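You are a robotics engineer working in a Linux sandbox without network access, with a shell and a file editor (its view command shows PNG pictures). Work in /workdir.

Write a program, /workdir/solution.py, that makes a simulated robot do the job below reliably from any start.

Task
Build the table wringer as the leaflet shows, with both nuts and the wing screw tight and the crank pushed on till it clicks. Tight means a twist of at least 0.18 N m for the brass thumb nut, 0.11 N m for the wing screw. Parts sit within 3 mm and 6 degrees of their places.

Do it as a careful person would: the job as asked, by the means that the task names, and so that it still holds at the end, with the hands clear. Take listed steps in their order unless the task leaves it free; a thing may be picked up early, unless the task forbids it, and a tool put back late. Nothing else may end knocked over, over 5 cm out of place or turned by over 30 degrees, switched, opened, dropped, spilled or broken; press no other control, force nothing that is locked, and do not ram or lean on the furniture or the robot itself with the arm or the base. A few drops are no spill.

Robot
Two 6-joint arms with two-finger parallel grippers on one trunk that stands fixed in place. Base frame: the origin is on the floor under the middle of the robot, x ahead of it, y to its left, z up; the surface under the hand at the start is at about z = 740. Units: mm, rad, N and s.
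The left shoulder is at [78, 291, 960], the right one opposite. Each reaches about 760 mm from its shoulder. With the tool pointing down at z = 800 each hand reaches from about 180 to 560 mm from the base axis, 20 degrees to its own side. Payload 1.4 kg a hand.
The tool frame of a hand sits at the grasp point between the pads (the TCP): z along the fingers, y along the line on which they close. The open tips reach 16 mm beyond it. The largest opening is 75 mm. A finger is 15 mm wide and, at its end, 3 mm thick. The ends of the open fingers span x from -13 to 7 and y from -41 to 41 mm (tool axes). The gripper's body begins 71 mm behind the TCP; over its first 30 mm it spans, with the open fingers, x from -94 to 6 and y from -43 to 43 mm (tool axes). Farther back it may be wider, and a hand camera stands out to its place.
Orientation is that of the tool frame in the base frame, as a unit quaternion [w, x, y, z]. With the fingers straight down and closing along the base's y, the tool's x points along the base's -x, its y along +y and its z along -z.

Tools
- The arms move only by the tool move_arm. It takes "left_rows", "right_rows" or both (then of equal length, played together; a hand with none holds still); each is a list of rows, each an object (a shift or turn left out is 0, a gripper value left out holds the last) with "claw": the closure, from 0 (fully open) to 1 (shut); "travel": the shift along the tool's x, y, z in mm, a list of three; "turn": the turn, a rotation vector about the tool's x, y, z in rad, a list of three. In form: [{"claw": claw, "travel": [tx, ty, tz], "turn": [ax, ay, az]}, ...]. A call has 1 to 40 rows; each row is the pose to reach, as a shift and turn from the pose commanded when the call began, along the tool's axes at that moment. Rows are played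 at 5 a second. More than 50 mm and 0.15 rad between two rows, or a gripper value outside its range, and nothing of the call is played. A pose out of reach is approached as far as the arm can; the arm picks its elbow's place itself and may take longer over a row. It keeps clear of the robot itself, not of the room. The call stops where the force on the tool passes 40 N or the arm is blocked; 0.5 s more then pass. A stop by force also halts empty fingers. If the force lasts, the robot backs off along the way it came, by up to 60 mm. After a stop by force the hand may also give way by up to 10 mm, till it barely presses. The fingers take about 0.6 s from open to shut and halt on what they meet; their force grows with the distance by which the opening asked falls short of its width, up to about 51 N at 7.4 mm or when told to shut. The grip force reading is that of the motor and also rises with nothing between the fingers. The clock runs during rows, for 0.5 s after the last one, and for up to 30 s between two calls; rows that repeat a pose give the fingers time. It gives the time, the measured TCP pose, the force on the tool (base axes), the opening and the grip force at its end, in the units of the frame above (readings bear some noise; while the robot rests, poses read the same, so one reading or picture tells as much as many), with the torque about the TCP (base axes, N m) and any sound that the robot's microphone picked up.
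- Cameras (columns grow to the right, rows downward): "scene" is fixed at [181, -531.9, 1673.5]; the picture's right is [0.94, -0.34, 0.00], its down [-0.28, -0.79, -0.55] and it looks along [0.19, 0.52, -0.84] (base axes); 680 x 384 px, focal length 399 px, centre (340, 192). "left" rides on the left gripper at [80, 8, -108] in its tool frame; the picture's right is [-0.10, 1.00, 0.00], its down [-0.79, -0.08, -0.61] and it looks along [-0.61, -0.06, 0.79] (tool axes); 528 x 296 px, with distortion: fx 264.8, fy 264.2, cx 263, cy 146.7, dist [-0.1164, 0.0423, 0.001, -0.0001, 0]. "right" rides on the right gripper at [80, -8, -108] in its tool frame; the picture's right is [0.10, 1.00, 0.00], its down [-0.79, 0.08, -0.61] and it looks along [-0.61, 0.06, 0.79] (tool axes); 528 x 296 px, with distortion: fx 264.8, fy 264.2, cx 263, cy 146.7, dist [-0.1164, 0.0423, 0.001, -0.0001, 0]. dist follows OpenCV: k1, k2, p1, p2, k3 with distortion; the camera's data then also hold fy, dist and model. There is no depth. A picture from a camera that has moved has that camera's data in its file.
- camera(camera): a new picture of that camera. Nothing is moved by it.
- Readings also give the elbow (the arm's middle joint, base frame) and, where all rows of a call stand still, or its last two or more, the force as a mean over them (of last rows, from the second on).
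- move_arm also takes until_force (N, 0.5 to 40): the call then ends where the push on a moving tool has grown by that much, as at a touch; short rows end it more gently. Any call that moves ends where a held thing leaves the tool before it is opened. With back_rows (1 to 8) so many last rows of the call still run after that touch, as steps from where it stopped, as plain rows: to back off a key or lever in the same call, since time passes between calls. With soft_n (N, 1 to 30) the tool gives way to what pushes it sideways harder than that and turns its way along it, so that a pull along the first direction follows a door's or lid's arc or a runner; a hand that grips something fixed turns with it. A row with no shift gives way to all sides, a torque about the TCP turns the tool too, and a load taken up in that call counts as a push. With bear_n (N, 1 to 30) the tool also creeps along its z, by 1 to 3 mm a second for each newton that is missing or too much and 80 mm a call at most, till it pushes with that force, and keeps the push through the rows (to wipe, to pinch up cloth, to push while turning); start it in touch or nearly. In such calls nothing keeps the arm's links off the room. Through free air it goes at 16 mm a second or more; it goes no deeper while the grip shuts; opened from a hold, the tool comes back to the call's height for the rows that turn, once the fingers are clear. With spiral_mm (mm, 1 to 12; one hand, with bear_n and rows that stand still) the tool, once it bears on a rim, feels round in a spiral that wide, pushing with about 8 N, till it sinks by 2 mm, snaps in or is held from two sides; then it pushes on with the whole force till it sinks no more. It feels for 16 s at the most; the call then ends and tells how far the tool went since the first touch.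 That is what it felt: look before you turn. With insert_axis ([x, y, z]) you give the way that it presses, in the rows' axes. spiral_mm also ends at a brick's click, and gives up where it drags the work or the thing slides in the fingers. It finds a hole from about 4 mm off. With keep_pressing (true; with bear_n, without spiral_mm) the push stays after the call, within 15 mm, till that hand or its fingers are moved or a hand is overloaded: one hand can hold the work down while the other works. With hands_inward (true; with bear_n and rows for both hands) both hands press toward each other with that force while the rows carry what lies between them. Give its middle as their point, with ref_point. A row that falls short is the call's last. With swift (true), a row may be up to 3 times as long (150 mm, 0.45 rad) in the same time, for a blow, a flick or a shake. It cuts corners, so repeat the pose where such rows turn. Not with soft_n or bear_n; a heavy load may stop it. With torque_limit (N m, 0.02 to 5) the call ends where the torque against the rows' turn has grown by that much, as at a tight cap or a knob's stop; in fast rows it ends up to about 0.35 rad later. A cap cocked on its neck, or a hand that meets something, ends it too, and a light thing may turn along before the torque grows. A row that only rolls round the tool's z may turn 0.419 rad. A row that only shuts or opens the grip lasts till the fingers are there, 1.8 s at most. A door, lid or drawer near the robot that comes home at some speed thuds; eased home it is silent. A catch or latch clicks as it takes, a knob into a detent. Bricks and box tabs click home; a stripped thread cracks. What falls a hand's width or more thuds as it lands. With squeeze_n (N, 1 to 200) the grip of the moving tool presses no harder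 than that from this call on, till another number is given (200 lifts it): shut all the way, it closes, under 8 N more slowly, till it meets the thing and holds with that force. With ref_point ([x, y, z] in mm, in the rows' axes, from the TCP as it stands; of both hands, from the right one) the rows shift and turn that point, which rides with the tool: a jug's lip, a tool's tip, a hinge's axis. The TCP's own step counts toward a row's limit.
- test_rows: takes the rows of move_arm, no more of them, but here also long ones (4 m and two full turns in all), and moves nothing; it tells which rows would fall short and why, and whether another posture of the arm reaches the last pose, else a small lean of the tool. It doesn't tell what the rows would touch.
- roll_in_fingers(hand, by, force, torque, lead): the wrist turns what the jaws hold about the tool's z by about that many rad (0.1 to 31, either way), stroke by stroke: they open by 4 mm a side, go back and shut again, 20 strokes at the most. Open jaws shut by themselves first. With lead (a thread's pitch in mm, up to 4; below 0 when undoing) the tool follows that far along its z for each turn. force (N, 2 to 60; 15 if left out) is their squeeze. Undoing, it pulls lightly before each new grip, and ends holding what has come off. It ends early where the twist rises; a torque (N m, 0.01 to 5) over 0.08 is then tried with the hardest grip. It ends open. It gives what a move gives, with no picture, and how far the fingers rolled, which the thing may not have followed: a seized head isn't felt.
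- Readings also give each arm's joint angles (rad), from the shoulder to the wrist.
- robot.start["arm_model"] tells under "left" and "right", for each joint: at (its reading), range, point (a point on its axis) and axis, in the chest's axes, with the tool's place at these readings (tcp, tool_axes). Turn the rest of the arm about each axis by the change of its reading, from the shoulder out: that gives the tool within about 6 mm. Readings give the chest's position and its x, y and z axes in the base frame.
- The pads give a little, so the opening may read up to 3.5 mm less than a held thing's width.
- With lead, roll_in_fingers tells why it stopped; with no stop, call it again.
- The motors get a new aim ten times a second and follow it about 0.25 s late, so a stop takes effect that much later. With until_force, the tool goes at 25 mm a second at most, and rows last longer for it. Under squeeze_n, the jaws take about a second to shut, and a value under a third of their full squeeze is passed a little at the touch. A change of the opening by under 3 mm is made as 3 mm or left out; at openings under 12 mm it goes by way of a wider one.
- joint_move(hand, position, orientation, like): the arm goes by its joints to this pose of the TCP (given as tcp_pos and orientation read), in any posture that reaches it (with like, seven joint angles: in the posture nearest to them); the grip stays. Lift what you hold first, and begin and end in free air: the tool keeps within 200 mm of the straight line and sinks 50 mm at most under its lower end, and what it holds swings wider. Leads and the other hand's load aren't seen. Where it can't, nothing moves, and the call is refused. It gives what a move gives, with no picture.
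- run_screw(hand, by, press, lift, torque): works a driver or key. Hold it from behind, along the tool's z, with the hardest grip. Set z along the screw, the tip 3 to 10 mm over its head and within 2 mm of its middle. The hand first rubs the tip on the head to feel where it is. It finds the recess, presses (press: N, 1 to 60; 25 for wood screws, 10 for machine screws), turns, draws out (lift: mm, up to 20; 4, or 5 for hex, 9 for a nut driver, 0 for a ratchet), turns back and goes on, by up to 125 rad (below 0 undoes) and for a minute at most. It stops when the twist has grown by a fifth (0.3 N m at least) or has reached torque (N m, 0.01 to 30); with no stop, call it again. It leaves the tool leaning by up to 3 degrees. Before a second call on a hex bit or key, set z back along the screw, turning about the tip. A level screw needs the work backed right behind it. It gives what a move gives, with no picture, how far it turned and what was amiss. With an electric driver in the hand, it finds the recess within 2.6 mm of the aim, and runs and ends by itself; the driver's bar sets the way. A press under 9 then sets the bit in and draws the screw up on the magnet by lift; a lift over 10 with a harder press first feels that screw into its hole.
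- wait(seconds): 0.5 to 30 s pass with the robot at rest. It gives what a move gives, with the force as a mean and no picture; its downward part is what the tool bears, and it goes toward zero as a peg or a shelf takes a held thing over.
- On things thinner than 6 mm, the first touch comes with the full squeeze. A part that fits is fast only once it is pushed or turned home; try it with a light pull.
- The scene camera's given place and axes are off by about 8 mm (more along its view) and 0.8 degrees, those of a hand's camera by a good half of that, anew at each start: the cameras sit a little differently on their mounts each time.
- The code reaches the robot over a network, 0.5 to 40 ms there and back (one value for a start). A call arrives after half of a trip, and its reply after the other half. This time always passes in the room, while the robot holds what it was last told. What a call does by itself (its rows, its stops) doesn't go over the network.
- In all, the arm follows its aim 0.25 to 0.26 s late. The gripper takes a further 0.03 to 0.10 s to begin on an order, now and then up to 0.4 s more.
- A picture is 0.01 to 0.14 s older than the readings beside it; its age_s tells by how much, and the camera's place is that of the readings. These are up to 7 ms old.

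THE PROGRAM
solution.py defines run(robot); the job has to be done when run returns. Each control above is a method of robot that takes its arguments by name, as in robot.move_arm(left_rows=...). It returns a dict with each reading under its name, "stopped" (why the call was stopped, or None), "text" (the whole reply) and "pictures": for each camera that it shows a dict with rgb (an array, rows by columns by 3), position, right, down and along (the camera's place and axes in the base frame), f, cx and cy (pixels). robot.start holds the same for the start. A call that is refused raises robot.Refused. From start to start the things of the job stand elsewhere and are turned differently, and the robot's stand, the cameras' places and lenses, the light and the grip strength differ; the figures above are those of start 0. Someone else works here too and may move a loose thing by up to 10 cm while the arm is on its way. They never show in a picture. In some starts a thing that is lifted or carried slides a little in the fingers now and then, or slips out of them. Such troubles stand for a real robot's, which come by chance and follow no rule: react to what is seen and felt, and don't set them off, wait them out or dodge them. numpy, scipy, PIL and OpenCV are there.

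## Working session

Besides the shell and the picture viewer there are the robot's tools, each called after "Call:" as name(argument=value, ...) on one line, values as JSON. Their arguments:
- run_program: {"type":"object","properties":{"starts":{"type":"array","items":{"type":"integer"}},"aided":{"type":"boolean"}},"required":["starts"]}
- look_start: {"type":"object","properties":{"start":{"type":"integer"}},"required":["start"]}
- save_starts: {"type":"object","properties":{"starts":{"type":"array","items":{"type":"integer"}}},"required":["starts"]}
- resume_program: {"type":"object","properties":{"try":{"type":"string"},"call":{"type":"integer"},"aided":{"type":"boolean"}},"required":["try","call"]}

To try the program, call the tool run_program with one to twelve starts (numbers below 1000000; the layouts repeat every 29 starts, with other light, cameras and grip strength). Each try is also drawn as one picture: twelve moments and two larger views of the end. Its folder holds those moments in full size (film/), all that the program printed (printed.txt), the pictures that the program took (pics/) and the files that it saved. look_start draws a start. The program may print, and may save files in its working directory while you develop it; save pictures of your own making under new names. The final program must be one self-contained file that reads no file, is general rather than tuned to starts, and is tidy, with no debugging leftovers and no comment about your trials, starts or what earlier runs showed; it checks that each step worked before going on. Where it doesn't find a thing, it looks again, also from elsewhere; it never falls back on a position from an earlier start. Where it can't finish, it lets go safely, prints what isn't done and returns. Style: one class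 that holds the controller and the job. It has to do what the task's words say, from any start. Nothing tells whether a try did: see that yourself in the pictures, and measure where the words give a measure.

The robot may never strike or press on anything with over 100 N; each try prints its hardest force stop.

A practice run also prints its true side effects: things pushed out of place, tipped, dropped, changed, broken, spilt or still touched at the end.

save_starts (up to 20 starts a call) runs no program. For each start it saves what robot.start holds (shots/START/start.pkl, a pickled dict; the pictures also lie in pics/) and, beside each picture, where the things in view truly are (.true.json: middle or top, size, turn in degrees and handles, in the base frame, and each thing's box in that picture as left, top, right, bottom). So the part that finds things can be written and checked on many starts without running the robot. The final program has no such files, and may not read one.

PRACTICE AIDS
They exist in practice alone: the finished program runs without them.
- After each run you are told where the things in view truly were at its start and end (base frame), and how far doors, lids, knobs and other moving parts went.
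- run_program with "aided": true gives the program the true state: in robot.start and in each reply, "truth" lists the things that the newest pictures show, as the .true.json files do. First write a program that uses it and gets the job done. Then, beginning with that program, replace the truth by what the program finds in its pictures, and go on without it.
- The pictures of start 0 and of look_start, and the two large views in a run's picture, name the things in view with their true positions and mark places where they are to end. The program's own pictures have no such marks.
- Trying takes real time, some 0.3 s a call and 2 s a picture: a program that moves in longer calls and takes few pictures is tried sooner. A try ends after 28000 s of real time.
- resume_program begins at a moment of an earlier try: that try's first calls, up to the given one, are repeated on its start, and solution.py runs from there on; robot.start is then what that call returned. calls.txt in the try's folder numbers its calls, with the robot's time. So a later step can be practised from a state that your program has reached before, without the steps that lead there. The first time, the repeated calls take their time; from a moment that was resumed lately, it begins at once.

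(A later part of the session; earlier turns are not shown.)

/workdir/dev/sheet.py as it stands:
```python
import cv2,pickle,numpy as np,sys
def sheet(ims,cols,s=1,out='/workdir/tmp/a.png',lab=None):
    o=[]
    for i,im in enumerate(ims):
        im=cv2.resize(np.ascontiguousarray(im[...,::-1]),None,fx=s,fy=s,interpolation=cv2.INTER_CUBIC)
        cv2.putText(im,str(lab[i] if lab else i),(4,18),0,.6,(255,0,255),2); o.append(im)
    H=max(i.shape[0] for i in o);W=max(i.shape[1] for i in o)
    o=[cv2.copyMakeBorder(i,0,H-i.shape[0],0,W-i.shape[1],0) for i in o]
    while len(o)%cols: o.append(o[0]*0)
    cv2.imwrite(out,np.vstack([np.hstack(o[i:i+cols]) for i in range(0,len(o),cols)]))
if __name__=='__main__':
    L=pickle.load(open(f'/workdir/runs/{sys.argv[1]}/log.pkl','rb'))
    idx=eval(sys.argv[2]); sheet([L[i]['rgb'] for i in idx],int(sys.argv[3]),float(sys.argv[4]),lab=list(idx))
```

```bash
cd /workdir/dev; cat kin.py vis.py pm.py
```

```text
import numpy as np, time, pickle
from scipy.spatial.transform import Rotation as Rot
np.set_printoptions(suppress=True,precision=2,linewidth=200)
def quat2R(q): return Rot.from_quat([q[1],q[2],q[3],q[0]]).as_matrix()
def R2quat(R):
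    q=Rot.from_matrix(R).as_quat(); return [float(q[3]),float(q[0]),float(q[1]),float(q[2])]
def Rx(a): c,s=np.cos(a),np.sin(a); return np.array([[1,0,0],[0,c,-s],[0,s,c]])
def Ry(a): c,s=np.cos(a),np.sin(a); return np.array([[c,0,s],[0,1,0],[-s,0,c]])
def Rz(a): c,s=np.cos(a),np.sin(a); return np.array([[c,-s,0],[s,c,0],[0,0,1]])
def rv(R): return Rot.from_matrix(R).as_rotvec()
def ex(w): return Rot.from_rotvec(w).as_matrix()
def unit(v): return np.asarray(v,float)/np.linalg.norm(v)
DOWN=np.diag([-1.,1,-1]); SIDE={'left':1,'right':-1}; TOOL=np.array([-44,0,-166.3])
def base(h): return np.array([60,300.*SIDE[h],960])
def th_of(h,q):
    s=SIDE[h]; return np.array([-s*q[0],q[1],q[3],q[4],s*(q[5]-np.pi/2),s*q[6]])
def q_of(h,t):
    s=SIDE[h]; return [float(x) for x in (-s*t[0],t[1],0,t[2],t[3],s*t[4]+np.pi/2,s*t[5])]
def fk(h,t):
    A=Rz(t[0]); S=Ry(t[1]+t[2]+t[3]-np.pi); W=Rx(t[4])@Rz(t[5])
    p=base(h)+A@(np.array([20,0,0])+Ry(t[1])@[0,0,264]+Ry(t[1]+t[2]-np.pi/2)@[245,0,60]+S@(np.array([0,0,-74])+W@TOOL))
    return p,A@S@W@DOWN
L1,L2,OFF=264.,np.hypot(245,60),np.arctan2(60,245)
def ik(h,p,R):
    """joint vector and margin (rad, <0: out of reach)"""
    M=R@DOWN; W=np.asarray(p)-M@TOOL-base(h); psi=np.arctan2(W[1],W[0]); N=Rz(-psi)@M
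    f6=-np.arcsin(np.clip(N[1,2],-1,1)); sg=np.arctan2(N[0,2],N[2,2]); f7=np.arctan2(N[1,0],N[1,1])
    x=np.hypot(W[0],W[1])-20+74*np.sin(sg); z=W[2]+74*np.cos(sg); d=np.hypot(x,z)
    c=(d*d-L1*L1-L2*L2)/(2*L1*L2); e=np.arccos(np.clip(c,-1,1))
    q2=np.arctan2(x,z)-np.arctan2(L2*np.sin(e),L1+L2*np.cos(e)); q4=e+OFF; q5=sg+np.pi-q2-q4
    t=np.array([psi,q2,q4,q5,f6,f7])
    m=min(1.536-abs(q5),1.536-abs(f6),2.059-abs(f7),q2+1.536,2.059-q2,3.054-q4,(L1+L2-d)/100,2.5-abs(psi))
    return t,m
CAMP={'left':np.array([80,8,-108.]),'right':np.array([80,-8,-107.2])}
class C:
    def __init__(s,robot):
        s.r=robot; s.last=robot.start; s.log=[]
        s.cmd={h:s.pose(h) for h in('left','right')}
    def pose(s,h): return np.array(s.last[h+'_tcp_pos'],float),quat2R(s.last[h+'_orientation'])
    def jm(s,h,p,R,v=True):
        t,m=ik(h,p,R)
        try: s.last=s.r.joint_move(hand=h,position=[float(x) for x in p],orientation=R2quat(R),like=q_of(h,t))
        except s.r.Refused as e:
            print('refused',h,p,m,e); return False
        s.cmd[h]=(np.array(p,float),R)
        if v: print('jm',h,np.array(p),round(m,2),s.pose(h)[0]-p,np.degrees(rv(s.pose(h)[1]@R.T)),s.last['stopped'],s.last['time'])
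        return True
    def go(s,h,p,R=None,claw=None,step=40,hold=1,v=True,**k):
        p0,R0=s.cmd[h]; R=R0 if R is None else R; d=R0.T@(np.array(p)-p0); w=rv(R0.T@R)
        n=int(max(1,np.ceil(np.linalg.norm(d)/step),np.ceil(np.linalg.norm(w)/.12)))
        rows=[{'travel':list(map(float,d*i/n)),'turn':list(map(float,w*i/n))} for i in list(range(1,n+1))+[n]*hold]
        if claw is not None:
            for r in rows: r['claw']=claw
        s.last=s.r.move_arm(**{h+'_rows':rows},**k); s.cmd[h]=(np.array(p,float),R)
        if v: print('go',h,np.array(p),round(ik(h,p,R)[1],2),s.pose(h)[0]-p,np.degrees(rv(s.pose(h)[1]@R.T)),s.last[h+'_force'],s.last[h+'_width'],s.last['stopped'],s.last['time'])
    def pic(s,cam,tag=''):
        r=s.r.camera(camera=cam); p=dict(r['pictures'][cam]); p['cam']=cam; p['tag']=tag; p['truth']=r.get('truth')
        p['read']={k:v for k,v in s.last.items() if k not in('pictures','text','truth','arm_model')}
        s.log.append(p); return p
    def save(s): pickle.dump(s.log,open('log.pkl','wb'))
HAND=np.array([(0,41,16),(0,-41,16),(-45,50,-30),(-45,-50,-30),(-94,50,-71),(-94,-50,-71),(10,50,-71),(10,-50,-71),(-44,0,-71),(95,0,-95),(45,0,-100),(-44,0,-120),(-44,0,-170),(-44,0,-240)],float)
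def view(h,P,d,dirn,F,rng,look=.42,N=1500):
    """tool pose that sees P from distance d, as near as can be along dirn; F=(x,y,yaw) of frame"""
    best=None; lk=np.array([-np.sin(look),0,np.cos(look)]); dirn=unit(dirn)
    for i in range(N):
        R=Rz(rng.uniform(-1.5,1.5))@Ry(-rng.uniform(-.3,1.6))@Rx(rng.uniform(-.8,.8))@Rz(rng.uniform(-1.8,1.8))@DOWN
        s=-(R@lk)@dirn
        if best is not None and s>best[0]: continue
        p=P-R@(lk*d)-R@CAMP[h]; t,m=ik(h,p,R)
        if m<.15: continue
        pts=HAND@R.T+p
        if pts[:,2].min()<768 or np.any((pts[:,0]<190)&(pts[:,2]>800)) or (pts[:,0]>F[0]+170).any(): continue
        l=(pts-[F[0],F[1],740])@Rz(F[2])
        if np.any((abs(l[:,0])<150)&(abs(l[:,1])<95)&(l[:,2]<140))or np.any((abs(l[:,0])<150)&(abs(l[:,0])>50)&(abs(l[:,1])<70)&(l[:,2]<250)): continue
        best=(s,p,R)
    return best
def safe(c,h,p,R):
    p0,R0=c.cmd[h]
    def up(p,R):
        for z in np.arange(max(p[2],1040),p[2]-1,-10):
            if ik(h,[p[0],p[1],z],R)[1]>.05: return [p[0],p[1],z]
        return p
    c.go(h,up(p0,R0),v=False); c.jm(h,up(p,R),R,v=False); c.go(h,p,R,v=False,hold=2)
import numpy as np, cv2
from kin import *
def tf(R=None,p=(0,0,0)):
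    T=np.eye(4); T[:3,3]=p
    if R is not None: T[:3,:3]=R
    return T
def inv(T): return tf(T[:3,:3].T,-T[:3,:3].T@T[:3,3])
def app(T,X): return np.asarray(X,float)@T[:3,:3].T+T[:3,3]
def twist(v): return tf(ex(v[3:6]),v[:3])
def untwist(T): return np.r_[T[:3,3],rv(T[:3,:3])]
AXES={'z':np.eye(3),'x':np.array([[0,0,1.],[1,0,0],[0,1,0]]),'y':np.array([[1.,0,0],[0,0,1],[0,1,0]])}
def prism(poly,axis,lo,hi,mat):
    """convex polygon (in the two other axes, in xyz order) drawn out along an axis"""
    A=AXES[axis]; P=np.array(poly,float); n=len(P); lo,hi=min(lo,hi),max(lo,hi)
    a=np.c_[P,np.full(n,lo)]@A.T; b=np.c_[P,np.full(n,hi)]@A.T
    N=np.cross(np.roll(a,-1,0)-a,A[:,2]); N/=np.linalg.norm(N,axis=1)[:,None]
    N*=np.sign(((a-a.mean(0))*N).sum(1))[:,None]
    planes=np.r_[np.c_[N,(N*a).sum(1)],[np.r_[A[:,2],hi],np.r_[-A[:,2],-lo]]]
    edges=np.r_[np.stack([a,np.roll(a,-1,0)],1),np.stack([b,np.roll(b,-1,0)],1),np.stack([a,b],1)]
    return dict(planes=planes,edges=edges,mat=mat,verts=np.r_[a,b])
def box(x0,x1,y0,y1,z0,z1,mat): return prism([(x0,y0),(x1,y0),(x1,y1),(x0,y1)],'z',z0,z1,mat)
def cyl(c,axis,lo,hi,r,mat,r2=None):
    A=AXES[axis]; r2=r if r2 is None else r2
    if lo>hi: lo,hi,r,r2=hi,lo,r2,r
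    a,b=A@[c[0],c[1],lo],A@[c[0],c[1],hi]; t=np.arange(24)*np.pi/12
    U=np.c_[np.cos(t),np.sin(t),0*t]@A.T; N=U+A[:,2]*(r-r2)/(hi-lo); N/=np.linalg.norm(N,axis=1)[:,None]
    planes=np.r_[np.c_[N,(N*(a+U*r*.996)).sum(1)],[np.r_[A[:,2],hi],np.r_[-A[:,2],-lo]]]
    return dict(planes=planes,round=(a,b,r,r2,A),mat=mat,verts=np.r_[a+U*r,b+U*r2])
class Model:
    def __init__(s,pieces,step=3.):
        s.pieces=pieces; s.step=step
        s.planes=np.concatenate([p['planes'] for p in pieces]); s.first=np.cumsum([0]+[len(p['planes']) for p in pieces])
        s.mat=np.array([p['mat'] for p in pieces]); s.verts=np.concatenate([p['verts'] for p in pieces])
        s.ball=np.array([np.r_[c:=(p['verts'].max(0)+p['verts'].min(0))/2,np.linalg.norm(p['verts']-c,axis=1).max()] for p in pieces])
        X,D,K=[],[],[]
        for k,p in enumerate(pieces):
            if 'edges' in p:
                for a,b in p['edges']:
                    L=np.linalg.norm(b-a); n=int(L/step+.43)
                    if n: X.append(a+(b-a)*((np.arange(n)+.5)/n)[:,None]); D.append(np.tile((b-a)/L,(n,1))); K+=[k]*n
            else:
                a,b,r,r2,A=p['round']
                for c,q in ((a,r),(b,r2))[int(p['mat']=='hole' and 0):]:
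                    n=max(10,int(6.28*q/step)); t=(np.arange(n)+.3)*2*np.pi/n
                    X.append(c+q*np.c_[np.cos(t),np.sin(t),0*t]@A.T); D.append(np.c_[-np.sin(t),np.cos(t),0*t]@A.T); K+=[k]*n
        s.X,s.D,s.K=np.concatenate(X),np.concatenate(D),np.array(K)
    def edges(s,eye):
        X,D,K=[s.X],[s.D],[s.K]
        for k,p in enumerate(s.pieces):
            if 'round' in p:
                a,b,r,r2,A=p['round']; e=(eye-a)@A; L=np.linalg.norm(b-a); n=int(L/s.step+.43)
                c=(r+(r2-r)*e[2]/L)/max(np.hypot(e[0],e[1]),1e-6)
                if n and abs(c)<1:
                    for sg in (1,-1):
                        t=np.arctan2(e[1],e[0])+sg*np.arccos(c); u=A@[np.cos(t),np.sin(t),0]; d=b+u*r2-a-u*r
                        X.append(a+u*r+d*((np.arange(n)+.5)/n)[:,None]); D.append(np.tile(unit(d),(n,1))); K.append(np.full(n,k))
        return np.concatenate(X),np.concatenate(D),np.concatenate(K)
    def cast(s,eye,rays):
        """depth (in ray lengths), piece and plane of the first hit"""
        depth=np.full(len(rays),np.inf); piece=np.full(len(rays),-1); plane=np.zeros(len(rays),int)
        C=s.ball[:,:3]-eye; near=(C*C).sum(1)-(rays@C.T)**2/(rays*rays).sum(1)[:,None]<s.ball[:,3]**2
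        for k in range(len(s.pieces)):
            i=np.flatnonzero(near[:,k])
            if not len(i): continue
            P=s.planes[s.first[k]:s.first[k+1]]; den=rays[i]@P[:,:3].T; den[abs(den)<1e-9]=1e-9; t=(P[:,3]-P[:,:3]@eye)/den
            tin=np.where(den<0,t,-np.inf); j=tin.argmax(1); t0=tin.max(1); ok=(t0<np.where(den>0,t,np.inf).min(1))&(t0>0)&(t0<depth[i])
            i=i[ok]; depth[i]=t0[ok]; piece[i]=k; plane[i]=s.first[k]+j[ok]
        return depth,piece,plane
class Pic:
    def __init__(s,p):
        s.raw=p; s.rgb=np.asarray(p['rgb']); s.f=np.array([p['f'],p.get('fy',p['f'])]); s.c=np.array([p['cx'],p['cy']]); s.k=np.array(p.get('dist',np.zeros(5)),float)
        u,_,v=np.linalg.svd(np.c_[p['right'],p['down'],p['along']]); s.T=tf(u@v,p['position']); s.img=s.rgb.astype('f4'); s.H,s.W=s.rgb.shape[:2]
        s.hide=np.zeros((s.H,s.W),bool)
    def px(s,Y):
        n=Y[...,:2]/np.maximum(Y[...,2:],1e-3); x,y=n[...,0],n[...,1]; r=np.minimum(x*x+y*y,4); k=s.k; g=1+k[0]*r+k[1]*r*r
        return np.stack([x*g+2*k[2]*x*y+k[3]*(r+2*x*x),y*g+k[2]*(r+2*y*y)+2*k[3]*x*y],-1)*s.f+s.c-.5*PIXOFF
    def ray(s,uv):
        uv=np.asarray(uv,float); Y=np.concatenate([(uv-s.c)/s.f,np.ones(uv.shape[:-1]+(1,))],-1)
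        for _ in range(12): Y[...,:2]+=(uv-s.px(Y))/s.f
        return Y
    def at(s,uv,img=None):
        uv=np.asarray(uv,'f4'); m=uv.reshape(len(uv),-1,2); img=s.img if img is None else img
        return cv2.remap(img,m[...,0],m[...,1],cv2.INTER_LINEAR,borderMode=cv2.BORDER_REPLICATE).reshape(uv.shape[:-1]+img.shape[2:])
PIXOFF=0
def visible(pic,M,T,others=(),gap=.45):
    """edge samples of model M at pose T (model to camera) that show as edges"""
    eye=inv(T)[:3,3]; X,D,K=M.edges(eye); Y=app(T,X); uv=pic.px(Y)
    ok=(Y[:,2]>20)&(uv[:,0]>3)&(uv[:,0]<pic.W-4)&(uv[:,1]>3)&(uv[:,1]<pic.H-4)
    ok[ok]=~pic.hide[uv[ok,1].astype(int),uv[ok,0].astype(int)]
    idx=np.flatnonzero(ok); X,D,K,Y,uv=X[ok],D[ok],K[ok],Y[ok],uv[ok]
    V=X-eye; L=np.linalg.norm(V,axis=1); S=np.cross(D,V); sn=np.linalg.norm(S,axis=1); S*=(gap*Y[:,2]/pic.f[0]/np.maximum(sn,1e-9))[:,None]
    n=len(X); rays=np.r_[V+S,V-S]; d,pc,pl=M.cast(eye,rays); mat=np.where(pc<0,'',M.mat[pc]).astype('U8'); N=M.planes[pl,:3]; own=pc>=0
    for M2,T2 in others:
        A=inv(T2)@T; d2,pc2,pl2=M2.cast(app(A,eye),rays@A[:3,:3].T); b=d2<d
        d[b]=d2[b]; mat[b]=M2.mat[pc2[b]]; own[b]=False
    off=(d-1)*np.r_[L,L]; a,b=slice(0,n),slice(n,None); tol=1.5+Y[:,2]/200
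    seen=M.cast(eye,V)[0]; ok=((1-seen)*L<.6)&(sn>.25*L)&(np.minimum(off[a],off[b])>-tol*2)&((own[a]&(off[a]<tol*3))|(own[b]&(off[b]<tol*3)))
    with np.errstate(invalid='ignore'): jump=~(abs(off[a]-off[b])<6*tol)
    ok&=(mat[a]!=mat[b])|((N[a]*N[b]).sum(1)<.85)|jump
    nv=pic.px(app(T,X+S))-uv; t=pic.px(app(T,X+D*.1))-uv; nn=np.c_[t[:,1],-t[:,0]]; nn/=np.maximum(np.linalg.norm(nn,axis=1),1e-9)[:,None]; nn*=np.sign((nn*nv).sum(1))[:,None]
    flip=off[a]<off[b]; nn[flip]*=-1; inner=np.where(flip,mat[a],mat[b]); outer=np.where(flip,mat[b],mat[a])
    return dict(X=X[ok],uv=uv[ok],n=nn[ok],inner=inner[ok],outer=outer[ok],idx=idx[ok],K=K[ok],eye=eye)
def candidates(pic,E,reach,keep=3):
    """offsets along the normals, and weights, of the strongest colour steps"""
    s=np.arange(-reach-2,reach+2.01,.5); n=E['n']; t=np.c_[-n[:,1],n[:,0]]
    P=sum(pic.at(E['uv'][:,None]+n[:,None]*s[:,None]+t[:,None]*o) for o in (-1,0,1))/3
    G=np.linalg.norm(P[:,3:]-P[:,:-3],axis=2); s=s[3:]-.75
    G[:,1:-1]=(G[:,2:]+2*G[:,1:-1]+G[:,:-2])/4
    l,m,r=G[:,:-2],G[:,1:-1],G[:,2:]; s=s[1:-1]
    sc=np.where((m>l)&(m>=r)&(m>7),m,0); pos=s+.25*(r-l)/np.maximum(2*m-l-r,1e-6)
    j=np.argsort(-sc,1)[:,:keep]; return np.take_along_axis(pos,j,1),np.take_along_axis(sc,j,1)
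def pick(off,sc,e,sig):
    w=np.minimum(sc/30,1)*np.sqrt(sc/np.maximum(sc.max(1,keepdims=True),1e-6))/(1+((off-e[:,None])/sig)**2)**2
    j=w.argmax(1); i=np.arange(len(j)); return off[i,j]-e,w[i,j]
def jac(pic,T,X,n):
    """change of the normal offset for a twist in the model's axes"""
    Y=app(T,X); u=pic.px(Y); g=np.stack([((pic.px(Y+T[:3,i]*.05)-u)*n).sum(1)/.05 for i in range(3)],1)
    return np.c_[g,np.cross(X,g)]
def fit(pic,M,T,info=None,others=(),reaches=(10,5,3,2)):
    T0=T; info=np.diag([1e-4]*3+[1.]*3) if info is None else info; q=0;H=info
    for reach in reaches:
        E=visible(pic,M,T,others)
        if len(E['X'])<8: return T,0,info,E
        off,sc=candidates(pic,E,reach)
        for sig in np.geomspace(reach*.8,max(reach*.25,.6),5):
            e=((pic.px(app(T,E['X']))-E['uv'])*E['n']).sum(1); r,w=pick(off,sc,e,sig); J=jac(pic,T,E['X'],E['n']); w=w/sig**2*.5
            H=J.T@(J*w[:,None])+info; T=T@twist(np.linalg.solve(H,J.T@(w*r)-info@untwist(inv(T0)@T)))
    q=np.mean((abs(r)<.8)&(w>0)); E['r']=r;E['w']=w;E['e']=e
    return T,q,H,E
def draw(pic,items,s=3,box=None,gam=.7):
    im=cv2.resize((255*(pic.rgb/255.)**gam).astype('u1'),None,fx=s,fy=s,interpolation=cv2.INTER_CUBIC)
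    for i,(M,T) in enumerate(items):
        E=visible(pic,M,T,[o for j,o in enumerate(items) if j!=i])
        for u in E['uv']: cv2.circle(im,tuple((((u+.5)*s-.5)*16).astype(int)),14,(255,0,255) if i%2==0 else (0,255,255),-1,cv2.LINE_AA,4)
    if box is not None: im=im[int(max(box[1],0)*s):int(box[3]*s),int(max(box[0],0)*s):int(box[2]*s)]
    return im
def bundle(build,P,names,obs,rounds=6,reach=3,v=True,prior=.05):
    """obs: list of [pic,T]; fits the named parameters and the poses"""
    for it in range(rounds):
        M=build(P); Ms=[]
        for k in names:
            for d in (.01,-.01):
                M2=build({**P,k:P[k]+d})
                if len(M2.X)==len(M.X): break
            Ms.append((M2,d))
        A=np.eye(len(names))*prior; b=np.zeros(len(names)); qs=[]
        for o in obs:
            info=o[2] if len(o)>2 else None
            pic=o[0]; o[1],q,H,E=fit(pic,M,o[1],info,reaches=(reach,)); qs.append(q); T=o[1]
            if q<.3: continue
            X0=M.edges(E['eye'])[0]; u0=pic.px(app(T,E['X'])); cols=[]
            for M2,d in Ms:
                X2=M2.edges(E['eye'])[0]
                cols.append(((pic.px(app(T,X2[E['idx']]))-u0)*E['n']).sum(1)/d if len(X2)==len(X0) else np.zeros(len(u0)))
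            Jp=np.array(cols).T; J=jac(pic,T,E['X'],E['n']); w=E['w']; B=Jp.T@(J*w[:,None])
            A+=Jp.T@(Jp*w[:,None])-B@np.linalg.solve(H,B.T); b+=Jp.T@(w*E['r'])
        d=np.linalg.solve(A,b)
        for k,x in zip(names,d): P[k]+=float(np.clip(1.3*x,-1.5,1.5))
    if v: print({k:round(P[k],2) for k in names},'\nsd',np.sqrt(np.diag(np.linalg.inv(A))),'\nq',np.array(qs))
    return P
def loft(r0,z0,r1,z1,mat):
    """between two level rectangles (x0,x1,y0,y1)"""
    a,b=[np.array([(r[0],r[2],z),(r[1],r[2],z),(r[1],r[3],z),(r[0],r[3],z)],float) for r,z in((r0,z0),(r1,z1))]
    N=np.r_[np.cross(np.roll(a,-1,0)-a,b-a),[(0,0,1.),(0,0,1.)]]; N/=np.linalg.norm(N,axis=1)[:,None]; on=np.r_[a,a[:1],b[:1]]
    N*=np.sign(((on-np.r_[a,b].mean(0))*N).sum(1))[:,None]
    return dict(planes=np.c_[N,(N*on).sum(1)],edges=np.r_[np.stack([a,np.roll(a,-1,0)],1),np.stack([b,np.roll(b,-1,0)],1),np.stack([a,b],1)],mat=mat,verts=np.r_[a,b])
from vis import *
from sheet import sheet
from fm import fingers,sil
import sys
L=sum([pickle.load(open(f'/workdir/runs/{r}_start21/log.pkl','rb')) for r in ('007','008')],[])
HIDE={h:fingers(L,h) for h in SIDE}
def ns(P): return type('g',(),P)
def hole(c,z,r): return cyl(c,'z',z-.01,z+.02,r,'hole')
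def bearing(P):
    g=ns(P); O=[box(-g.xi,g.xi,-g.yc,g.yc,0,g.zc,'brass')]
    for s in(1,-1):
        O.append(box(s*g.xi,s*g.xo,-g.y,g.y,0,g.zf,'brass'))
        for t in(1,-1): O.append(box(s*g.xi,s*g.xo,t*g.yh,t*g.y,g.zf,g.z,'brass'))
    return Model(O,1.5)
def block(P):
    g=ns(P); O=[box(-g.xi,g.xi,-g.yc,g.yc,g.zc,g.z,'black')]
    for s in(1,-1):
        O.append(box(s*g.xi,s*g.xo,-g.y,g.y,g.zf,g.z,'black'))
        for t in(1,-1): O.append(box(s*g.xi,s*g.xo,t*g.yh,t*g.y,0,g.zf,'black'))
    return Model(O,1.5)
def ring(P): g=ns(P); return Model([cyl((0,0),'z',g.z0,g.z,g.r,'a'),hole((0,0),g.z,g.h)],1.5)
def board(P): g=ns(P); return Model([box(-g.x,g.x,-g.y,g.y,0,g.z,'wood')]+[hole((s*g.hx,0),g.z,g.h) for s in(1,-1)],3)
def holder(P): g=ns(P); return Model([box(-g.x,g.x,-g.y,g.y,0,g.z,'wood'),hole((0,0),g.z,g.h)],2)
def beam(P): g=ns(P); return Model([box(-g.x,g.x,-g.y,g.y,0,g.z,'red'),cyl((0,0),'z',g.z,g.zb,g.r,'brass'),hole((0,0),g.zb,g.hb)]+[hole((s*g.hx,-s*g.hy),g.z,g.h) for s in(1,-1)],3)
def spring(P):
    g=ns(P); O=[]; pts=[(0,g.z0),(g.x1,g.z0),(g.x2,g.z2),(g.x,g.z2)]
    for s in(1,-1):
        for (a,b),(c,d) in zip(pts,pts[1:]): O.append(prism([(s*a,b),(s*c,d),(s*c,d-g.t),(s*a,b-g.t)],'y',-g.y,g.y,'blue'))
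        O.append(box(s*(g.x-g.t),s*g.x,-g.y,g.y,0,g.z2-g.t,'blue'))
    return Model(O,3)
def pan(P):
    g=ns(P); O=[box(-g.x+g.t,g.x-g.t,-g.y+g.t,g.y-g.t,0,2,'white')]
    for s in(1,-1): O+=[box(-g.x+g.c,g.x-g.c,s*(g.y-g.t),s*g.y,0,g.z,'white'),box(s*(g.x-g.t),s*g.x,-g.y+g.c,g.y-g.c,0,g.z,'white')]
    return Model(O,4)
def roller(P): g=ns(P); return Model([cyl((0,0),'x',-g.b,g.b,g.r,'a'),cyl((0,0),'x',g.b,g.p,g.s,'steel'),cyl((0,0),'x',-g.m,-g.b,g.s,'steel')],3)
def crank(P):
    g=ns(P); return Model([cyl((0,0),'x',-g.h0,g.h1,g.r,'red'),cyl((0,0),'x',-g.h0-.02,-g.h0+.01,g.hr,'hole'),box(g.a0,g.a1,g.r-2,g.ay,-g.az,g.az,'red'),cyl((g.cy,0),'x',g.a1,g.c1,g.cr-3,'brown',g.cr),cyl((g.cy,0),'x',g.c1,g.c2,g.cr,'brown'),cyl((g.cy,0),'x',g.c2,g.c3,g.cr,'brown',g.cr-3)],2)
def wing(P):
    g=ns(P); return Model([box(-g.w0,g.w1,-g.y,g.y,-g.z,g.z,'black'),cyl((0,0),'x',-g.w0,g.h,g.r,'black'),cyl((0,0),'x',g.h,g.l,g.s,'steel')],2)
K={'bearing':(bearing,dict(xi=9.5,xo=12.5,yc=6,y=14,zc=16,zf=16,yh=7,z=22),['y'],['bearing'],(446,225,740,-62)),
'block':(block,dict(xi=9.5,xo=12.5,yc=6,y=14,zc=6,zf=6,yh=7,z=26),['y'],['block'],(318,-142,740,-71)),
'collar':(ring,dict(z0=0,z=12,r=9.5,h=4.4),['z0','z'],['collar'],(421,-321,740,0)),
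'guide':(ring,dict(z0=0,z=22,r=10,h=4.4),['z0','r'],['guide'],(506,-299,740,0)),
'nut':(ring,dict(z0=5,z=17,r=14,h=4),['z','r'],['nut'],(525,-154,740,0)),
'board':(board,dict(x=80,y=25,z=12,hx=60,h=4.5),['x'],['board'],(547,-410,740,-127)),
'holder':(holder,dict(x=22,y=22,z=45,h=5),['x'],['holder'],None),
'beam':(beam,dict(x=114,y=27,z=16,zb=20,r=10,hb=4,hx=100,hy=16.5,h=4.5),['x'],['beam','springend'],(234,245,740,-95)),
'spring':(spring,dict(x=118,y=6,z0=21,x1=15,x2=75,z2=10,t=3),['x'],['spring','springend','beam'],(294,130,740,-90)),
'pan':(pan,dict(x=89,y=50,z=20,t=2.5,c=6),['x','c'],['pan'],(268,479,740,-177)),
'wood':(roller,dict(b=85,r=22,p=137,m=116,s=6),['r'],['roller','rollend'],(421,454,770,-93)),
'top':(roller,dict(b=85,r=22,p=116,m=116,s=6),['r'],['roller','rollend'],(503,449,770,-93)),
'crank':(crank,dict(h0=12,h1=10,r=12,hr=6.3,a0=4,a1=10,ay=72,az=7,cy=62,cr=11,c1=14,c2=52,c3=56),['r','h1'],['crank'],None),
'wing':(wing,dict(w0=9,w1=9,y=26,z=5,h=14,r=7.5,l=55,s=4),['w0','s'],['wing'],None)}
def search(pic,M,T,yaws,R=45):
    g=cv2.GaussianBlur(pic.img,(0,0),1.2); gx=cv2.Sobel(g,-1,1,0)/8; gy=cv2.Sobel(g,-1,0,1)/8; best=(-1,)
    G=[np.where(pic.hide,0,np.minimum(np.linalg.norm(gx*np.cos(a)+gy*np.sin(a),axis=2),8)-np.minimum(np.linalg.norm(gy*np.cos(a)-gx*np.sin(a),axis=2),8)).astype('f4') for a in np.arange(8)*np.pi/8]
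    G=[cv2.copyMakeBorder(x,R,R,R,R,0,value=0) for x in G]; hide=pic.hide; pic.hide=hide*False
    for y in yaws:
        T2=T@tf(Rz(y)); E=visible(pic,M,T2); sc=np.zeros((2*R+1,2*R+1),'f4')
        for (u,v),n in zip(E['uv'].round().astype(int),E['n']): sc+=G[int(round(np.arctan2(n[1],n[0])/np.pi*8))%8][v:v+2*R+1,u:u+2*R+1]
        if sc.max()>best[0]: j,i=np.unravel_index(sc.argmax(),sc.shape); best=(sc.max(),T2,E['uv'].mean(0),np.array([i-R,j-R]))
    pic.hide=hide
    if len(best)<2: return T
    _,T,u,d=best; return tf(ex(np.cross(unit(pic.ray(u)),unit(pic.ray(u+d)))))@T
ims=[];OUT={}
for k in sys.argv[1].split(','):
    f,P,fix,tags,pos=K[k]; M=f(P); obs=[]
    for p in L:
        if p['tag'] in tags:
            pic=Pic(p); pic.hide=HIDE[p['cam']]
            if pos: T=tf(Rz(np.radians(pos[3])),pos[:3]); yaws=[0]
            else: T=tf(None,[p['P'][0],p['P'][1],{'holder':740,'crank':752,'wing':747}[k]]); yaws=np.arange(36)*np.pi/18
            T=search(pic,M,inv(pic.T)@T,yaws,45 if pos or k=='holder' else 70); info=np.diag([1e-3]*3+[30.]*3)
            T,q,H,E=fit(pic,M,T,info,reaches=(8,5,3))
            if q>.25 and len(E['X'])>25: obs.append([pic,T,info])
    print(k); names=[n for n in P if n not in fix]
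    bundle(f,P,names,obs,5,4,False); bundle(f,P,names,obs,8,2.5); M=f(P); print(np.array([(o[0].T@o[1])[:3,3] for o in obs]).T.round())
    for pic,T,_ in obs[:6]:
        u=pic.px(app(T,M.verts)); a=np.clip(u.min(0)-8,0,[520,290]); b=np.clip(u.max(0)+8,8,[528,296]); im=draw(pic,[(M,T)],4,(*a,*b)); s=330/max(im.shape[:2]); ims.append(cv2.resize(im,None,fx=s,fy=s,interpolation=cv2.INTER_AREA))
    while len(ims)%6: ims.append(ims[-1]*0)
sheet(ims,6,1)
```

```bash
cd /workdir/dev; cat fm.py cal0.py cal1.py wire.py feas.py lays.py sheet.py crops.py; cat ../solution.py
```

```text
from vis import *
from sheet import sheet
FP=dict(bx=117,bm=125,by=69.5,b0=0,bz=10,x0=92.5,x1=107.5,fy=50,fz=54,y0=7,y1=26.5,top=172,ch=4,cz=5.6,sx=100,sy=16.5,sr=3.8,sz=212,st=215,s2=2.5,px=60,py=58,pr=5.6,pz=84,qr=4,qz=93,qf=111,qt=5,q2=2,r0=119,r1=123,ry0=24,ry1=14,rz=96,sl=55)
def frame(P):
    g=type('g',(),P); L=[box(-g.bm,g.bx,-g.by,g.by,g.b0,g.bz,'green')]
    for s in (1,-1):
        L.append(prism([(-g.fy,g.bz),(g.fy,g.bz),(g.y1,g.fz),(-g.y1,g.fz)],'x',s*g.x0,s*g.x1,'green'))
        L.append(cyl((s*g.sx,-s*g.sy),'z',g.top,g.sz,g.sr,'steel')); L.append(cyl((s*g.sx,-s*g.sy),'z',g.sz,g.st,g.sr,'steel',g.s2))
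        for t in (1,-1):
            L.append(prism([(t*g.y0,g.fz),(t*g.y1,g.fz),(t*g.y1,g.top),(t*(g.y0+g.ch),g.top),(t*g.y0,g.top-g.cz)],'x',s*g.x0,s*g.x1,'green'))
            L+= [cyl((s*g.px,t*g.py),'z',g.bz,g.pz,g.pr,'green'),cyl((s*g.px,t*g.py),'z',g.pz,g.qz if t>0 else g.qf,g.qr,'steel')]; z=g.qz if t>0 else g.qf; L.append(cyl((s*g.px,t*g.py),'z',z,z+g.qt,g.qr,'steel',g.q2))
    L.append(prism([(-g.ry0,g.bz),(g.ry0,g.bz),(g.ry1,g.rz),(-g.ry1,g.rz)],'x',-g.r1,-g.r0,'red'))
    return Model(L,4.)
def fingers(L,h):
    a=np.array([p['rgb'].max(2) for p in L if p['cam']==h]); m=(np.percentile(a,70,axis=0)<100)
    m[:95]=0; m=cv2.morphologyEx(m.astype('u1'),cv2.MORPH_OPEN,np.ones((3,3)))
    return cv2.dilate(m,np.ones((9,9)))>0
def green(pic):
    r,g,b=cv2.GaussianBlur(pic.img,(0,0),1).transpose(2,0,1)+4
    return (g>1.35*r)&(g>1.05*b)
def sil(pic,M,T,mats=None):
    m=np.zeros((pic.H,pic.W),'u1')
    for p in M.pieces:
        if mats is None or p['mat'] in mats:
            Y=app(T,p['verts'])
            if Y[:,2].min()>10: cv2.fillConvexPoly(m,cv2.convexHull(np.clip(pic.px(Y),-3000,3000).round().astype('i4')),1)
    return m
def coarse(pic,M,T):
    g=np.where(pic.hide,0,green(pic)*2.-1).astype('f4'); g=cv2.copyMakeBorder(g,40,40,40,40,0,value=0)
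    for it in range(2):
        m=sil(pic,M,T,['green']).astype('f4'); c=cv2.matchTemplate(g,m,cv2.TM_CCORR); y,x=np.unravel_index(c.argmax(),c.shape)
        ys,xs=np.nonzero(m); u=np.array([xs.mean(),ys.mean()]); a,b=unit(pic.ray(u)),unit(pic.ray(u+[x-40,y-40]))
        T=tf(ex(np.cross(a,b)))@T
    return T
if __name__=='__main__':
    obs=[];M=frame(FP)
    for run,F in (('006_start21',(419,57,-91)),('006_start6',(402,94,91))):
        L=pickle.load(open(f'/workdir/runs/{run}/log.pkl','rb')); hide={h:fingers(L,h) for h in SIDE}
        for p in L[1:]:
            pic=Pic(p); pic.hide=hide[p['cam']]; pic.F=tf(Rz(np.radians(F[2])),[F[0],F[1],740]); T=coarse(pic,M,inv(pic.T)@pic.F)
            T,q,H,E=fit(pic,M,T,reaches=(14,10,7,5)); obs.append([pic,T])
    names=[k for k in FP if k not in('sx','sl','bz')]
    bundle(frame,FP,names,obs,4,6); bundle(frame,FP,names,obs,12,3)
    pickle.dump((FP,obs),open('/workdir/tmp/fobs.pkl','wb')); M=frame(FP)
    sheet([draw(obs[i][0],[(M,obs[i][1])],3,(60,0,460,200)) for i in (1,6,11,22,9,16)],2,.8)
from vis import *
from fm import *
from scipy.optimize import least_squares
FP,obs=pickle.load(open('/workdir/tmp/fobs.pkl','rb'))
def chain(h,t):
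    """joint points, axes, and link frames"""
    A=Rz(t[0]); p1=base(h); p2=p1+A@[20,0,0]; R2=A@Ry(t[1]); p3=p2+R2@[0,0,264]; R3=A@Ry(t[1]+t[2]-np.pi/2); p4=p3+R3@[245,0,60]
    R4=A@Ry(t[1]+t[2]+t[3]-np.pi); p5=p4+R4@[0,0,-74]; R5=R4@Rx(t[4]); R6=R5@Rz(t[5]); y=A[:,1]
    return [p1,p2,p3,p4,p5,p5],[A[:,2],y,y,y,R4[:,0],R5[:,2]],[R2,R3,R4,R5,R6]
def grav(h,t):
    P,A,(R2,R3,R4,R5,R6)=chain(h,t)
    ms=[(1.3,P[1]+R2@[0,0,140],1),(1.0,P[2]+R3@[130,0,50],2),(.45,P[3]+R4@[10,0,-55],3),(.4,P[4]+R5@[0,0,-20],4),(.7,P[4]+R6@[-10,0,-90],5)]
    return np.array([sum(np.cross(c-P[j],[0,0,-9.81e-3*m])@A[j] for m,c,k in ms if k>=j) for j in range(6)])
D=[]
for i,(pic,T) in enumerate(obs):
    p=pic.raw;h=p['cam'];r=p['read']; Tr=tf(quat2R(r[h+'_orientation']),r[h+'_tcp_pos']); t=ik(h,Tr[:3,3],Tr[:3,:3])[0]
    D.append(dict(run=i//26,h=h,t=t,C=inv(T),F=pic.F@tf(None,[5,0,0]),mount=inv(Tr)@pic.T,Tp=pic.T,g=grav(h,t),tq=th_of(h,r[h+'_joint angles'])))
print(np.abs([d['t']-d['tq'] for d in D]).max(0))
for run in (0,1):
  for h in SIDE:
    S=[d for d in D if d['run']==run and d['h']==h]; m=np.array([untwist(inv(S[0]['mount'])@d['mount']) for d in S]); print(run,h,'mount var',m.std(0)*[1,1,1,57,57,57])
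    e=np.array([untwist(inv(d['Tp'])@d['F']@d['C']) for d in S])*[1,1,1,57.3,57.3,57.3]; print(' raw',e.mean(0),e.std(0))
def res(x,mode):
    out=[]
    for d in D:
        k=d['run']*2+(d['h']=='left'); y=x[8+k*24:8+k*24+24]; C=d['C'].copy(); C[:3,3]*=1+x[0]/100; C[2,3]+=x[1]
        t=d['t']+(y[:6]+(mode>0)*y[12:18]*d['g']+(mode>1)*y[18:24]*np.tanh(d['g']/.1))/57.3
        p,R=fk(d['h'],t); F=d['F']@tf(Rz(x[2+3*d['run']]/57.3),[x[3+3*d['run']],x[4+3*d['run']],0])
        e=untwist(inv(tf(R,p)@d['mount']@twist(y[6:12]/[1,1,1,57.3,57.3,57.3]))@F@C); out.append(e*[1,1,1,57.3*3,57.3*3,57.3*3])
    return np.r_[np.ravel(out),x[2:8]*2,x[8:]*np.tile([.3]*6+[.3,.3,.3,2,2,2]+[.5]*12,4)]
if __name__=='__main__':
  for mode in (0,1,2):
    r=least_squares(res,np.zeros(8+96),args=(mode,),loss='soft_l1',max_nfev=12); e=r.fun[:len(D)*6].reshape(-1,6)/[1,1,1,3,3,3]
    print('mode',mode,'rms',e.std(0),r.x[:8]); print(r.x[8:].reshape(4,24)[:,:12+6*mode])
from cal0 import *
M=frame({**FP,'st':213.5,'s2':2.5})
for d,(pic,T) in zip(D,obs):
    T,q,H,E=fit(pic,M,T,reaches=(3,2)); d['C']=inv(T); d['S']=np.linalg.inv(H); d['q']=q
    mt=np.mean([untwist(inv(d['mount'])@e['mount']) for e in D if e['h']==d['h'] and e['run']==d['run']],0); d['m0']=d['mount']@twist(mt)
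    Tr=d['Tp']@inv(d['m0']); d['t2']=ik(d['h'],Tr[:3,3],Tr[:3,:3])[0]
print('vis sd',np.median([np.sqrt(np.diag(d['S'])) for d in D],0)*[1,1,1,57,57,57])
def pred(d,x,mode,dq=0):
    k=d['run']*2+(d['h']=='left'); y=x[8+k*24:8+k*24+24]; C=d['C'].copy(); C[:3,3]*=1+x[0]/100; C[2,3]+=x[1]
    t=d['t2']+(y[:6]+(mode>1)*y[18:24]*d['g'])/57.3+dq
    p,R=fk(d['h'],t); F=d['F']@tf(Rz(x[2+3*d['run']]/57.3),[x[3+3*d['run']],x[4+3*d['run']],0])
    return untwist(C@inv(tf(None,base(d['h']))@twist(y[12:18]/[1,1,1,57.3,57.3,57.3]*[1,1,1,mode>0,mode>0,0])@tf(R,p-base(d['h']))@d['m0']@twist(y[6:12]/[1,1,1,57.3,57.3,57.3]))@F)
for d in D:
    z=np.zeros(104); J=np.array([(pred(d,z,0,np.eye(6)[i]*1e-4)-pred(d,z,0))/1e-4 for i in range(6)]).T; d['J']=J
    d['W']=np.linalg.cholesky(np.linalg.inv(4*d['S']+J@J.T*(.12/57.3)**2)).T
def res(x,mode): return np.r_[np.ravel([d['W']@pred(d,x,mode) for d in D]),x[1]*.5,x[2:8]*3,x[8:]*np.tile([.5]*6+[.3,.3,.3,3,3,3]+[.1]*3+[1]*3+[.5]*6,4)]
for mode in (0,1,2):
    x=np.zeros(104)
    for it in range(4):
        r=res(x,mode); J=np.array([(res(x+np.eye(104)[i]*1e-3,mode)-r)/1e-3 for i in range(104)]).T; w=1/np.sqrt(1+(r/3)**2) if it else np.ones(len(r)); x-=np.linalg.lstsq(J*w[:,None],r*w,rcond=None)[0]
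    e=np.array([pred(d,x,mode) for d in D])*[1,1,1,57.3,57.3,57.3]
    print('mode',mode,'chi',res(x,mode)[:312].std(),'rms',e.std(0),x[:8]); print(x[8:].reshape(4,24)[:,:18+6*(mode>1)])
from vis import *
from sheet import sheet
import glob
from scipy.optimize import least_squares
def mount(p):
    r=p['read'];h=p['cam']; return inv(tf(quat2R(r[h+'_orientation']),r[h+'_tcp_pos']))@Pic(p).T
S={}
for d in sorted(glob.glob('/workdir/runs/015_start*')):
    L=pickle.load(open(d+'/log.pkl','rb'))
    for h in SIDE: S[d[-2:],h]=[p for p in L if p['cam']==h]
M0={}
for h in SIDE:
    m=np.array([mount(p) for k,v in S.items() if k[1]==h for p in v]); u,_,v=np.linalg.svd(m[:,:3,:3].mean(0)); M0[h]=tf(u@v,m[:,:3,3].mean(0))
    print(h,M0[h][:3,3],np.round(rv(M0[h][:3,:3]),4).tolist(),'per-start spread',np.array([np.mean([untwist(inv(M0[h])@mount(p)) for p in v],0) for k,v in S.items() if k[1]==h]).std(0)*[1,1,1,57,57,57])
pic=Pic(S['29','left'][0]); pts=[((513,102),(1090,52)),((427,214),(1175,157)),((126,497),(1457,374)),((531,100),(1072,57)),((549,155),(1067,105)),((551,300),(1085,270)),((547,560),(1116,520))]
def tri(a,b):
    f=lambda v:np.r_[[pic.px(app(inv(M0['left']),[v[0],s*(37.5+v[1]),v[2]]))-((np.array(u)+.5)/4-.5+[60,90]) for s,u in((-1,a),(1,b))]].ravel()
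    r=least_squares(f,[0,0,0]); return r.x,r.fun
if __name__=='__main__':
    for a,b in pts: print(*tri(a,b))
def tri2(a,b,dy):
    f=lambda v:np.r_[[pic.px(app(inv(M0['left']),[v[0],s*(37.5+dy),v[1]]))-((np.array(u)+.5)/4-.5+[60,90]) for s,u in((-1,a),(1,b))]].ravel()
    r=least_squares(f,[0,0]); return np.array([r.x[0],dy,r.x[1]])
V=np.array([tri2(a,b,dy) for (a,b),dy in zip(pts,(2.,5.5,16,0,0,0,0))]); print(V)
V+=np.array([6,0,16])-V[0]*[1,0,1]
SEG=[(0,1,8,1),(1,2,16,1),(3,4,4,-1),(4,5,8,-1),(5,6,10,-1),(0,3,1,0)]
def samples(V,w):
    X,D,G=[],[],[]
    for s in(1,-1):
        W=V*[1,s,1]+[0,s*w/2,0]
        for a,b,n,g in SEG:
            t=(np.arange(n)+.5)/n; X.append(W[a]+(W[b]-W[a])*t[:,None]); D.append(np.tile(W[b]-W[a],(n,1))); G+=[g*s if g else -s]*n
    return np.concatenate(X),np.concatenate(D),np.array(G)
def proj(pic,C,V,w):
    X,D,G=samples(V,w); u=pic.px(app(inv(C),X)); t=pic.px(app(inv(C),X+D*.01))-u; n=np.c_[t[:,1],-t[:,0]]; return u,n/np.linalg.norm(n,axis=1)[:,None]*G[:,None]
def edge(pic,u,n,reach):
    s=np.arange(-reach-1.5,reach+1.51,.25); P=pic.at(u[:,None]+n[:,None]*s[:,None],pic.gray); G=P[:,6:]-P[:,:-6]; s=s[3:-3]
    j=np.clip(G.argmax(1),1,len(s)-2); i=np.arange(len(j)); l,m,r=G[i,j-1],G[i,j],G[i,j+1]
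    W=np.maximum(G-.5*m[:,None],0)*(abs(s-s[j][:,None])<1.6)
    return (W*s).sum(1)/np.maximum(W.sum(1),1e-6),np.clip((m-10)/20,0,1)
if __name__=='__main__':
    O=[]
    for k,v in S.items():
        P=[Pic(p) for p in v[:6]]
        for p in P: p.gray=p.img.mean(2); p.w=p.raw['read'][k[1]+'_width']
        g=np.stack(np.meshgrid(*[np.arange(-10,10.1,1)]*3),-1).reshape(-1,3); sc=0
        for p in P[:4]:
            X=samples(V,p.w)[0]; u,n=proj(p,M0[k[1]],V,p.w); U=p.px(app(inv(M0[k[1]]),X[None]-g[:,None]))
            sc=sc+np.clip(p.at(U+2*n,p.gray)-p.at(U-2*n,p.gray),-40,40).sum(1)
        O.append(dict(k=k,P=P,x=np.r_[g[sc.argmax()],0,0,0.]))
    def cam(o,x): C=M0[o['k'][1]]; return tf(ex(x[3:]/57.3)@C[:3,:3],C[:3,3]+x[:3])
    for it,reach in enumerate((4,4,3,3,2,2,2,2,2,2)):
        nV=V.size; A=np.zeros((nV+6*len(O),)*2); b=np.zeros(len(A)); A[:nV,:nV]=np.eye(nV)*.02; rs=[]
        for i,o in enumerate(O):
            ix=np.r_[:nV,nV+6*i:nV+6*i+6]; pr=np.array([.08]*3+[12]*3); A[ix[nV:],ix[nV:]]+=pr; b[ix[nV:]]-=pr*o['x']
            for p in o['P']:
                u,n=proj(p,cam(o,o['x']),V,p.w); e,w=edge(p,u,n,reach); w=w/(1+(e/(reach/4))**2)*2; rs+=list(e[w>.5])
                J=np.array([((proj(p,cam(o,o['x']+d[nV:]),V+d[:nV].reshape(-1,3),p.w)[0]-u)*n).sum(1)/.01 for d in np.eye(nV+6)*.01]).T
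                A[np.ix_(ix,ix)]+=J.T@(J*w[:,None]); b[ix]+=J.T@(w*e)
        d=np.linalg.solve(A,b); V=V+d[:nV].reshape(-1,3)
        for i,o in enumerate(O): o['x']=o['x']+d[nV+6*i:nV+6*i+6]
        print(it,np.std(rs),len(rs))
    print(V); X=np.array([o['x'] for o in O]); print(X.mean(0),X.std(0)); print(X[:12]); pickle.dump((V,M0,{o['k']:o['x'] for o in O}),open('/workdir/tmp/wire.pkl','wb'))
    ims=[]
    for o in O[:2]:
        for p in o['P'][:4:3]:
            im=cv2.resize((255*(p.rgb/255.)**.6).astype('u1'),None,fx=3,fy=3,interpolation=cv2.INTER_CUBIC)
            for u in proj(p,cam(o,o['x']),V,p.w)[0]: cv2.circle(im,tuple((((u+.5)*3-.5)*16).astype(int)),20,(255,0,255),-1,cv2.LINE_AA,4)
            ims.append(im[270:750,250:1350])
    sheet(ims,2,.9)
from kin import *
from lays import things
def ikv(h,p,R):
    M=R@DOWN; W=p-M@TOOL-base(h); psi=np.arctan2(W[...,1],W[...,0]); c,s=np.cos(psi),np.sin(psi)
    N0=c[...,None]*M[...,0,:]+s[...,None]*M[...,1,:]; N1=-s[...,None]*M[...,0,:]+c[...,None]*M[...,1,:]; N2=M[...,2,:]
    f6=-np.arcsin(np.clip(N1[...,2],-1,1)); sg=np.arctan2(N0[...,2],N2[...,2]); f7=np.arctan2(N1[...,0],N1[...,1])
    x=np.hypot(W[...,0],W[...,1])-20+74*np.sin(sg); z=W[...,2]+74*np.cos(sg); d=np.hypot(x,z)
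    e=np.arccos(np.clip((d*d-L1*L1-L2*L2)/(2*L1*L2),-1,1)); q2=np.arctan2(x,z)-np.arctan2(L2*np.sin(e),L1+L2*np.cos(e)); q4=e+OFF; q5=sg+np.pi-q2-q4
    return np.min([1.536-abs(q5),1.536-abs(f6),2.059-abs(f7),q2+1.536,2.059-q2,3.054-q4,(L1+L2-d)/200],0)
def need(h,P,yaws,thr=.08,b=(0,)):
    for a in sorted(np.arange(-40,51,5),key=abs):
        R=np.array([Rz(y)@Rx(np.radians(bb))@Ry(-np.radians(a))@DOWN for y in yaws for bb in b])
        if ikv(h,np.array(P),R).max()>thr: return int(a)
    return None
if __name__=='__main__':
  for s in range(29):
    T=things(s); f=[t for t in T if t['name']=='wringer frame'][0]; a=np.radians(f['yaw']); F=Rz(a); c=np.r_[f['centre'][:2],740]+5*F[:,0]
    Y=[a,a+np.pi]; X=[a+np.pi/2,a-np.pi/2]; A=np.arange(24)*np.pi/12; o=''
    for n,p,y in(('beam',(0,0,237),Y),('spr',(0,0,200),Y),('brdF',(0,-57,135),Y),('brdB',(0,57,115),Y),('b-',(-100,0,195),X),('b+',(100,0,195),X),('n-',(-100,16,235),A),('n+',(100,-16,235),A),('wing',(0,0,255),A)):
        r=[need(h,c+F@p,y) for h in SIDE]; o+=f" {n} "+'/'.join('--' if x is None else str(x) for x in r).ljust(7)
    print(str(s).rjust(2),o)
import json,pickle,numpy as np
def things(s):
    T={}
    for c in ['scene','left','right']:
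        for t in json.load(open(f'/workdir/shots/{s}/pics/000_{c}.true.json'))['things']: T[(t['name'],tuple(t['centre']))]=t
    return list(T.values())
import cv2,pickle,numpy as np,sys
def sheet(ims,cols,s=1,out='/workdir/tmp/a.png',lab=None):
    o=[]
    for i,im in enumerate(ims):
        im=cv2.resize(np.ascontiguousarray(im[...,::-1]),None,fx=s,fy=s,interpolation=cv2.INTER_CUBIC)
        cv2.putText(im,str(lab[i] if lab else i),(4,18),0,.6,(255,0,255),2); o.append(im)
    H=max(i.shape[0] for i in o);W=max(i.shape[1] for i in o)
    o=[cv2.copyMakeBorder(i,0,H-i.shape[0],0,W-i.shape[1],0) for i in o]
    while len(o)%cols: o.append(o[0]*0)
    cv2.imwrite(out,np.vstack([np.hstack(o[i:i+cols]) for i in range(0,len(o),cols)]))
if __name__=='__main__':
    L=pickle.load(open(f'/workdir/runs/{sys.argv[1]}/log.pkl','rb'))
    idx=eval(sys.argv[2]); sheet([L[i]['rgb'] for i in idx],int(sys.argv[3]),float(sys.argv[4]),lab=list(idx))
from vis import *
from sheet import sheet
import sys
L=sum([pickle.load(open(f'/workdir/runs/{r}_start21/log.pkl','rb')) for r in ('007','008')],[])
ims=[];lab=[]
for i,p in enumerate(L):
    if p['tag'] in sys.argv[1].split(','):
        pic=Pic(p); u=pic.px(app(inv(pic.T),p['P'])); w=int(sys.argv[2]);h=int(sys.argv[3]); x=int(np.clip(u[0]-w/2,0,528-w)); y=int(np.clip(u[1]-h/2,0,296-h))
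        ims.append((255*(pic.rgb[y:y+h,x:x+w]/255.)**.65).astype('u1')); lab.append(i)
sheet(ims,int(sys.argv[4]),float(sys.argv[5]),lab=lab)
import sys; sys.path.insert(0,'/workdir/dev')
from kin import *
def both(c,T,claw=None):
    n=1; D={}
    for h,(p,R) in T.items():
        p0,R0=c.cmd[h]; D[h]=(R0.T@(np.array(p)-p0),rv(R0.T@R)); n=max(n,int(np.ceil(np.linalg.norm(D[h][0])/48)),int(np.ceil(np.linalg.norm(D[h][1])/.14))); c.cmd[h]=(np.array(p,float),R)
    k={h+'_rows':[{'travel':list(map(float,d*i/n)),'turn':list(map(float,w*i/n)),**({} if claw is None else {'claw':claw})} for i in list(range(1,n+1))+[n,n]] for h,(d,w) in D.items()}
    c.last=c.r.move_arm(**k)
    if 'reach' in c.last['text'] or c.last['stopped']: print(c.last['text'][:200])
def P(h,x,y,z,yaw,a): s=SIDE[h]; return [x,y*s,z],Rz(np.radians(yaw*s))@Ry(-np.radians(a))@DOWN
def run(robot):
    c=C(robot)
    both(c,{h:P(h,240,480,1020,20,3) for h in SIDE}); c.pic('scene')
    for w in (75,50,25,5,75):
        both(c,dict(c.cmd),1-w/75)
        if w<75:
            for h in SIDE: c.pic(h,'fing')
    I=[(240,130,1020,-20,3),(330,120,1060,-15,15),(420,130,1100,-10,30)]; O=[(240,480,1020,20,3),(330,480,1060,15,15),(420,450,1100,10,30)]
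    for l,r in list(zip(I,O))+list(zip(O,I))[::-1]:
        both(c,{'left':P('left',*l),'right':P('right',*r)})
        for h in SIDE: c.pic(h,'survey')
    c.save()
```

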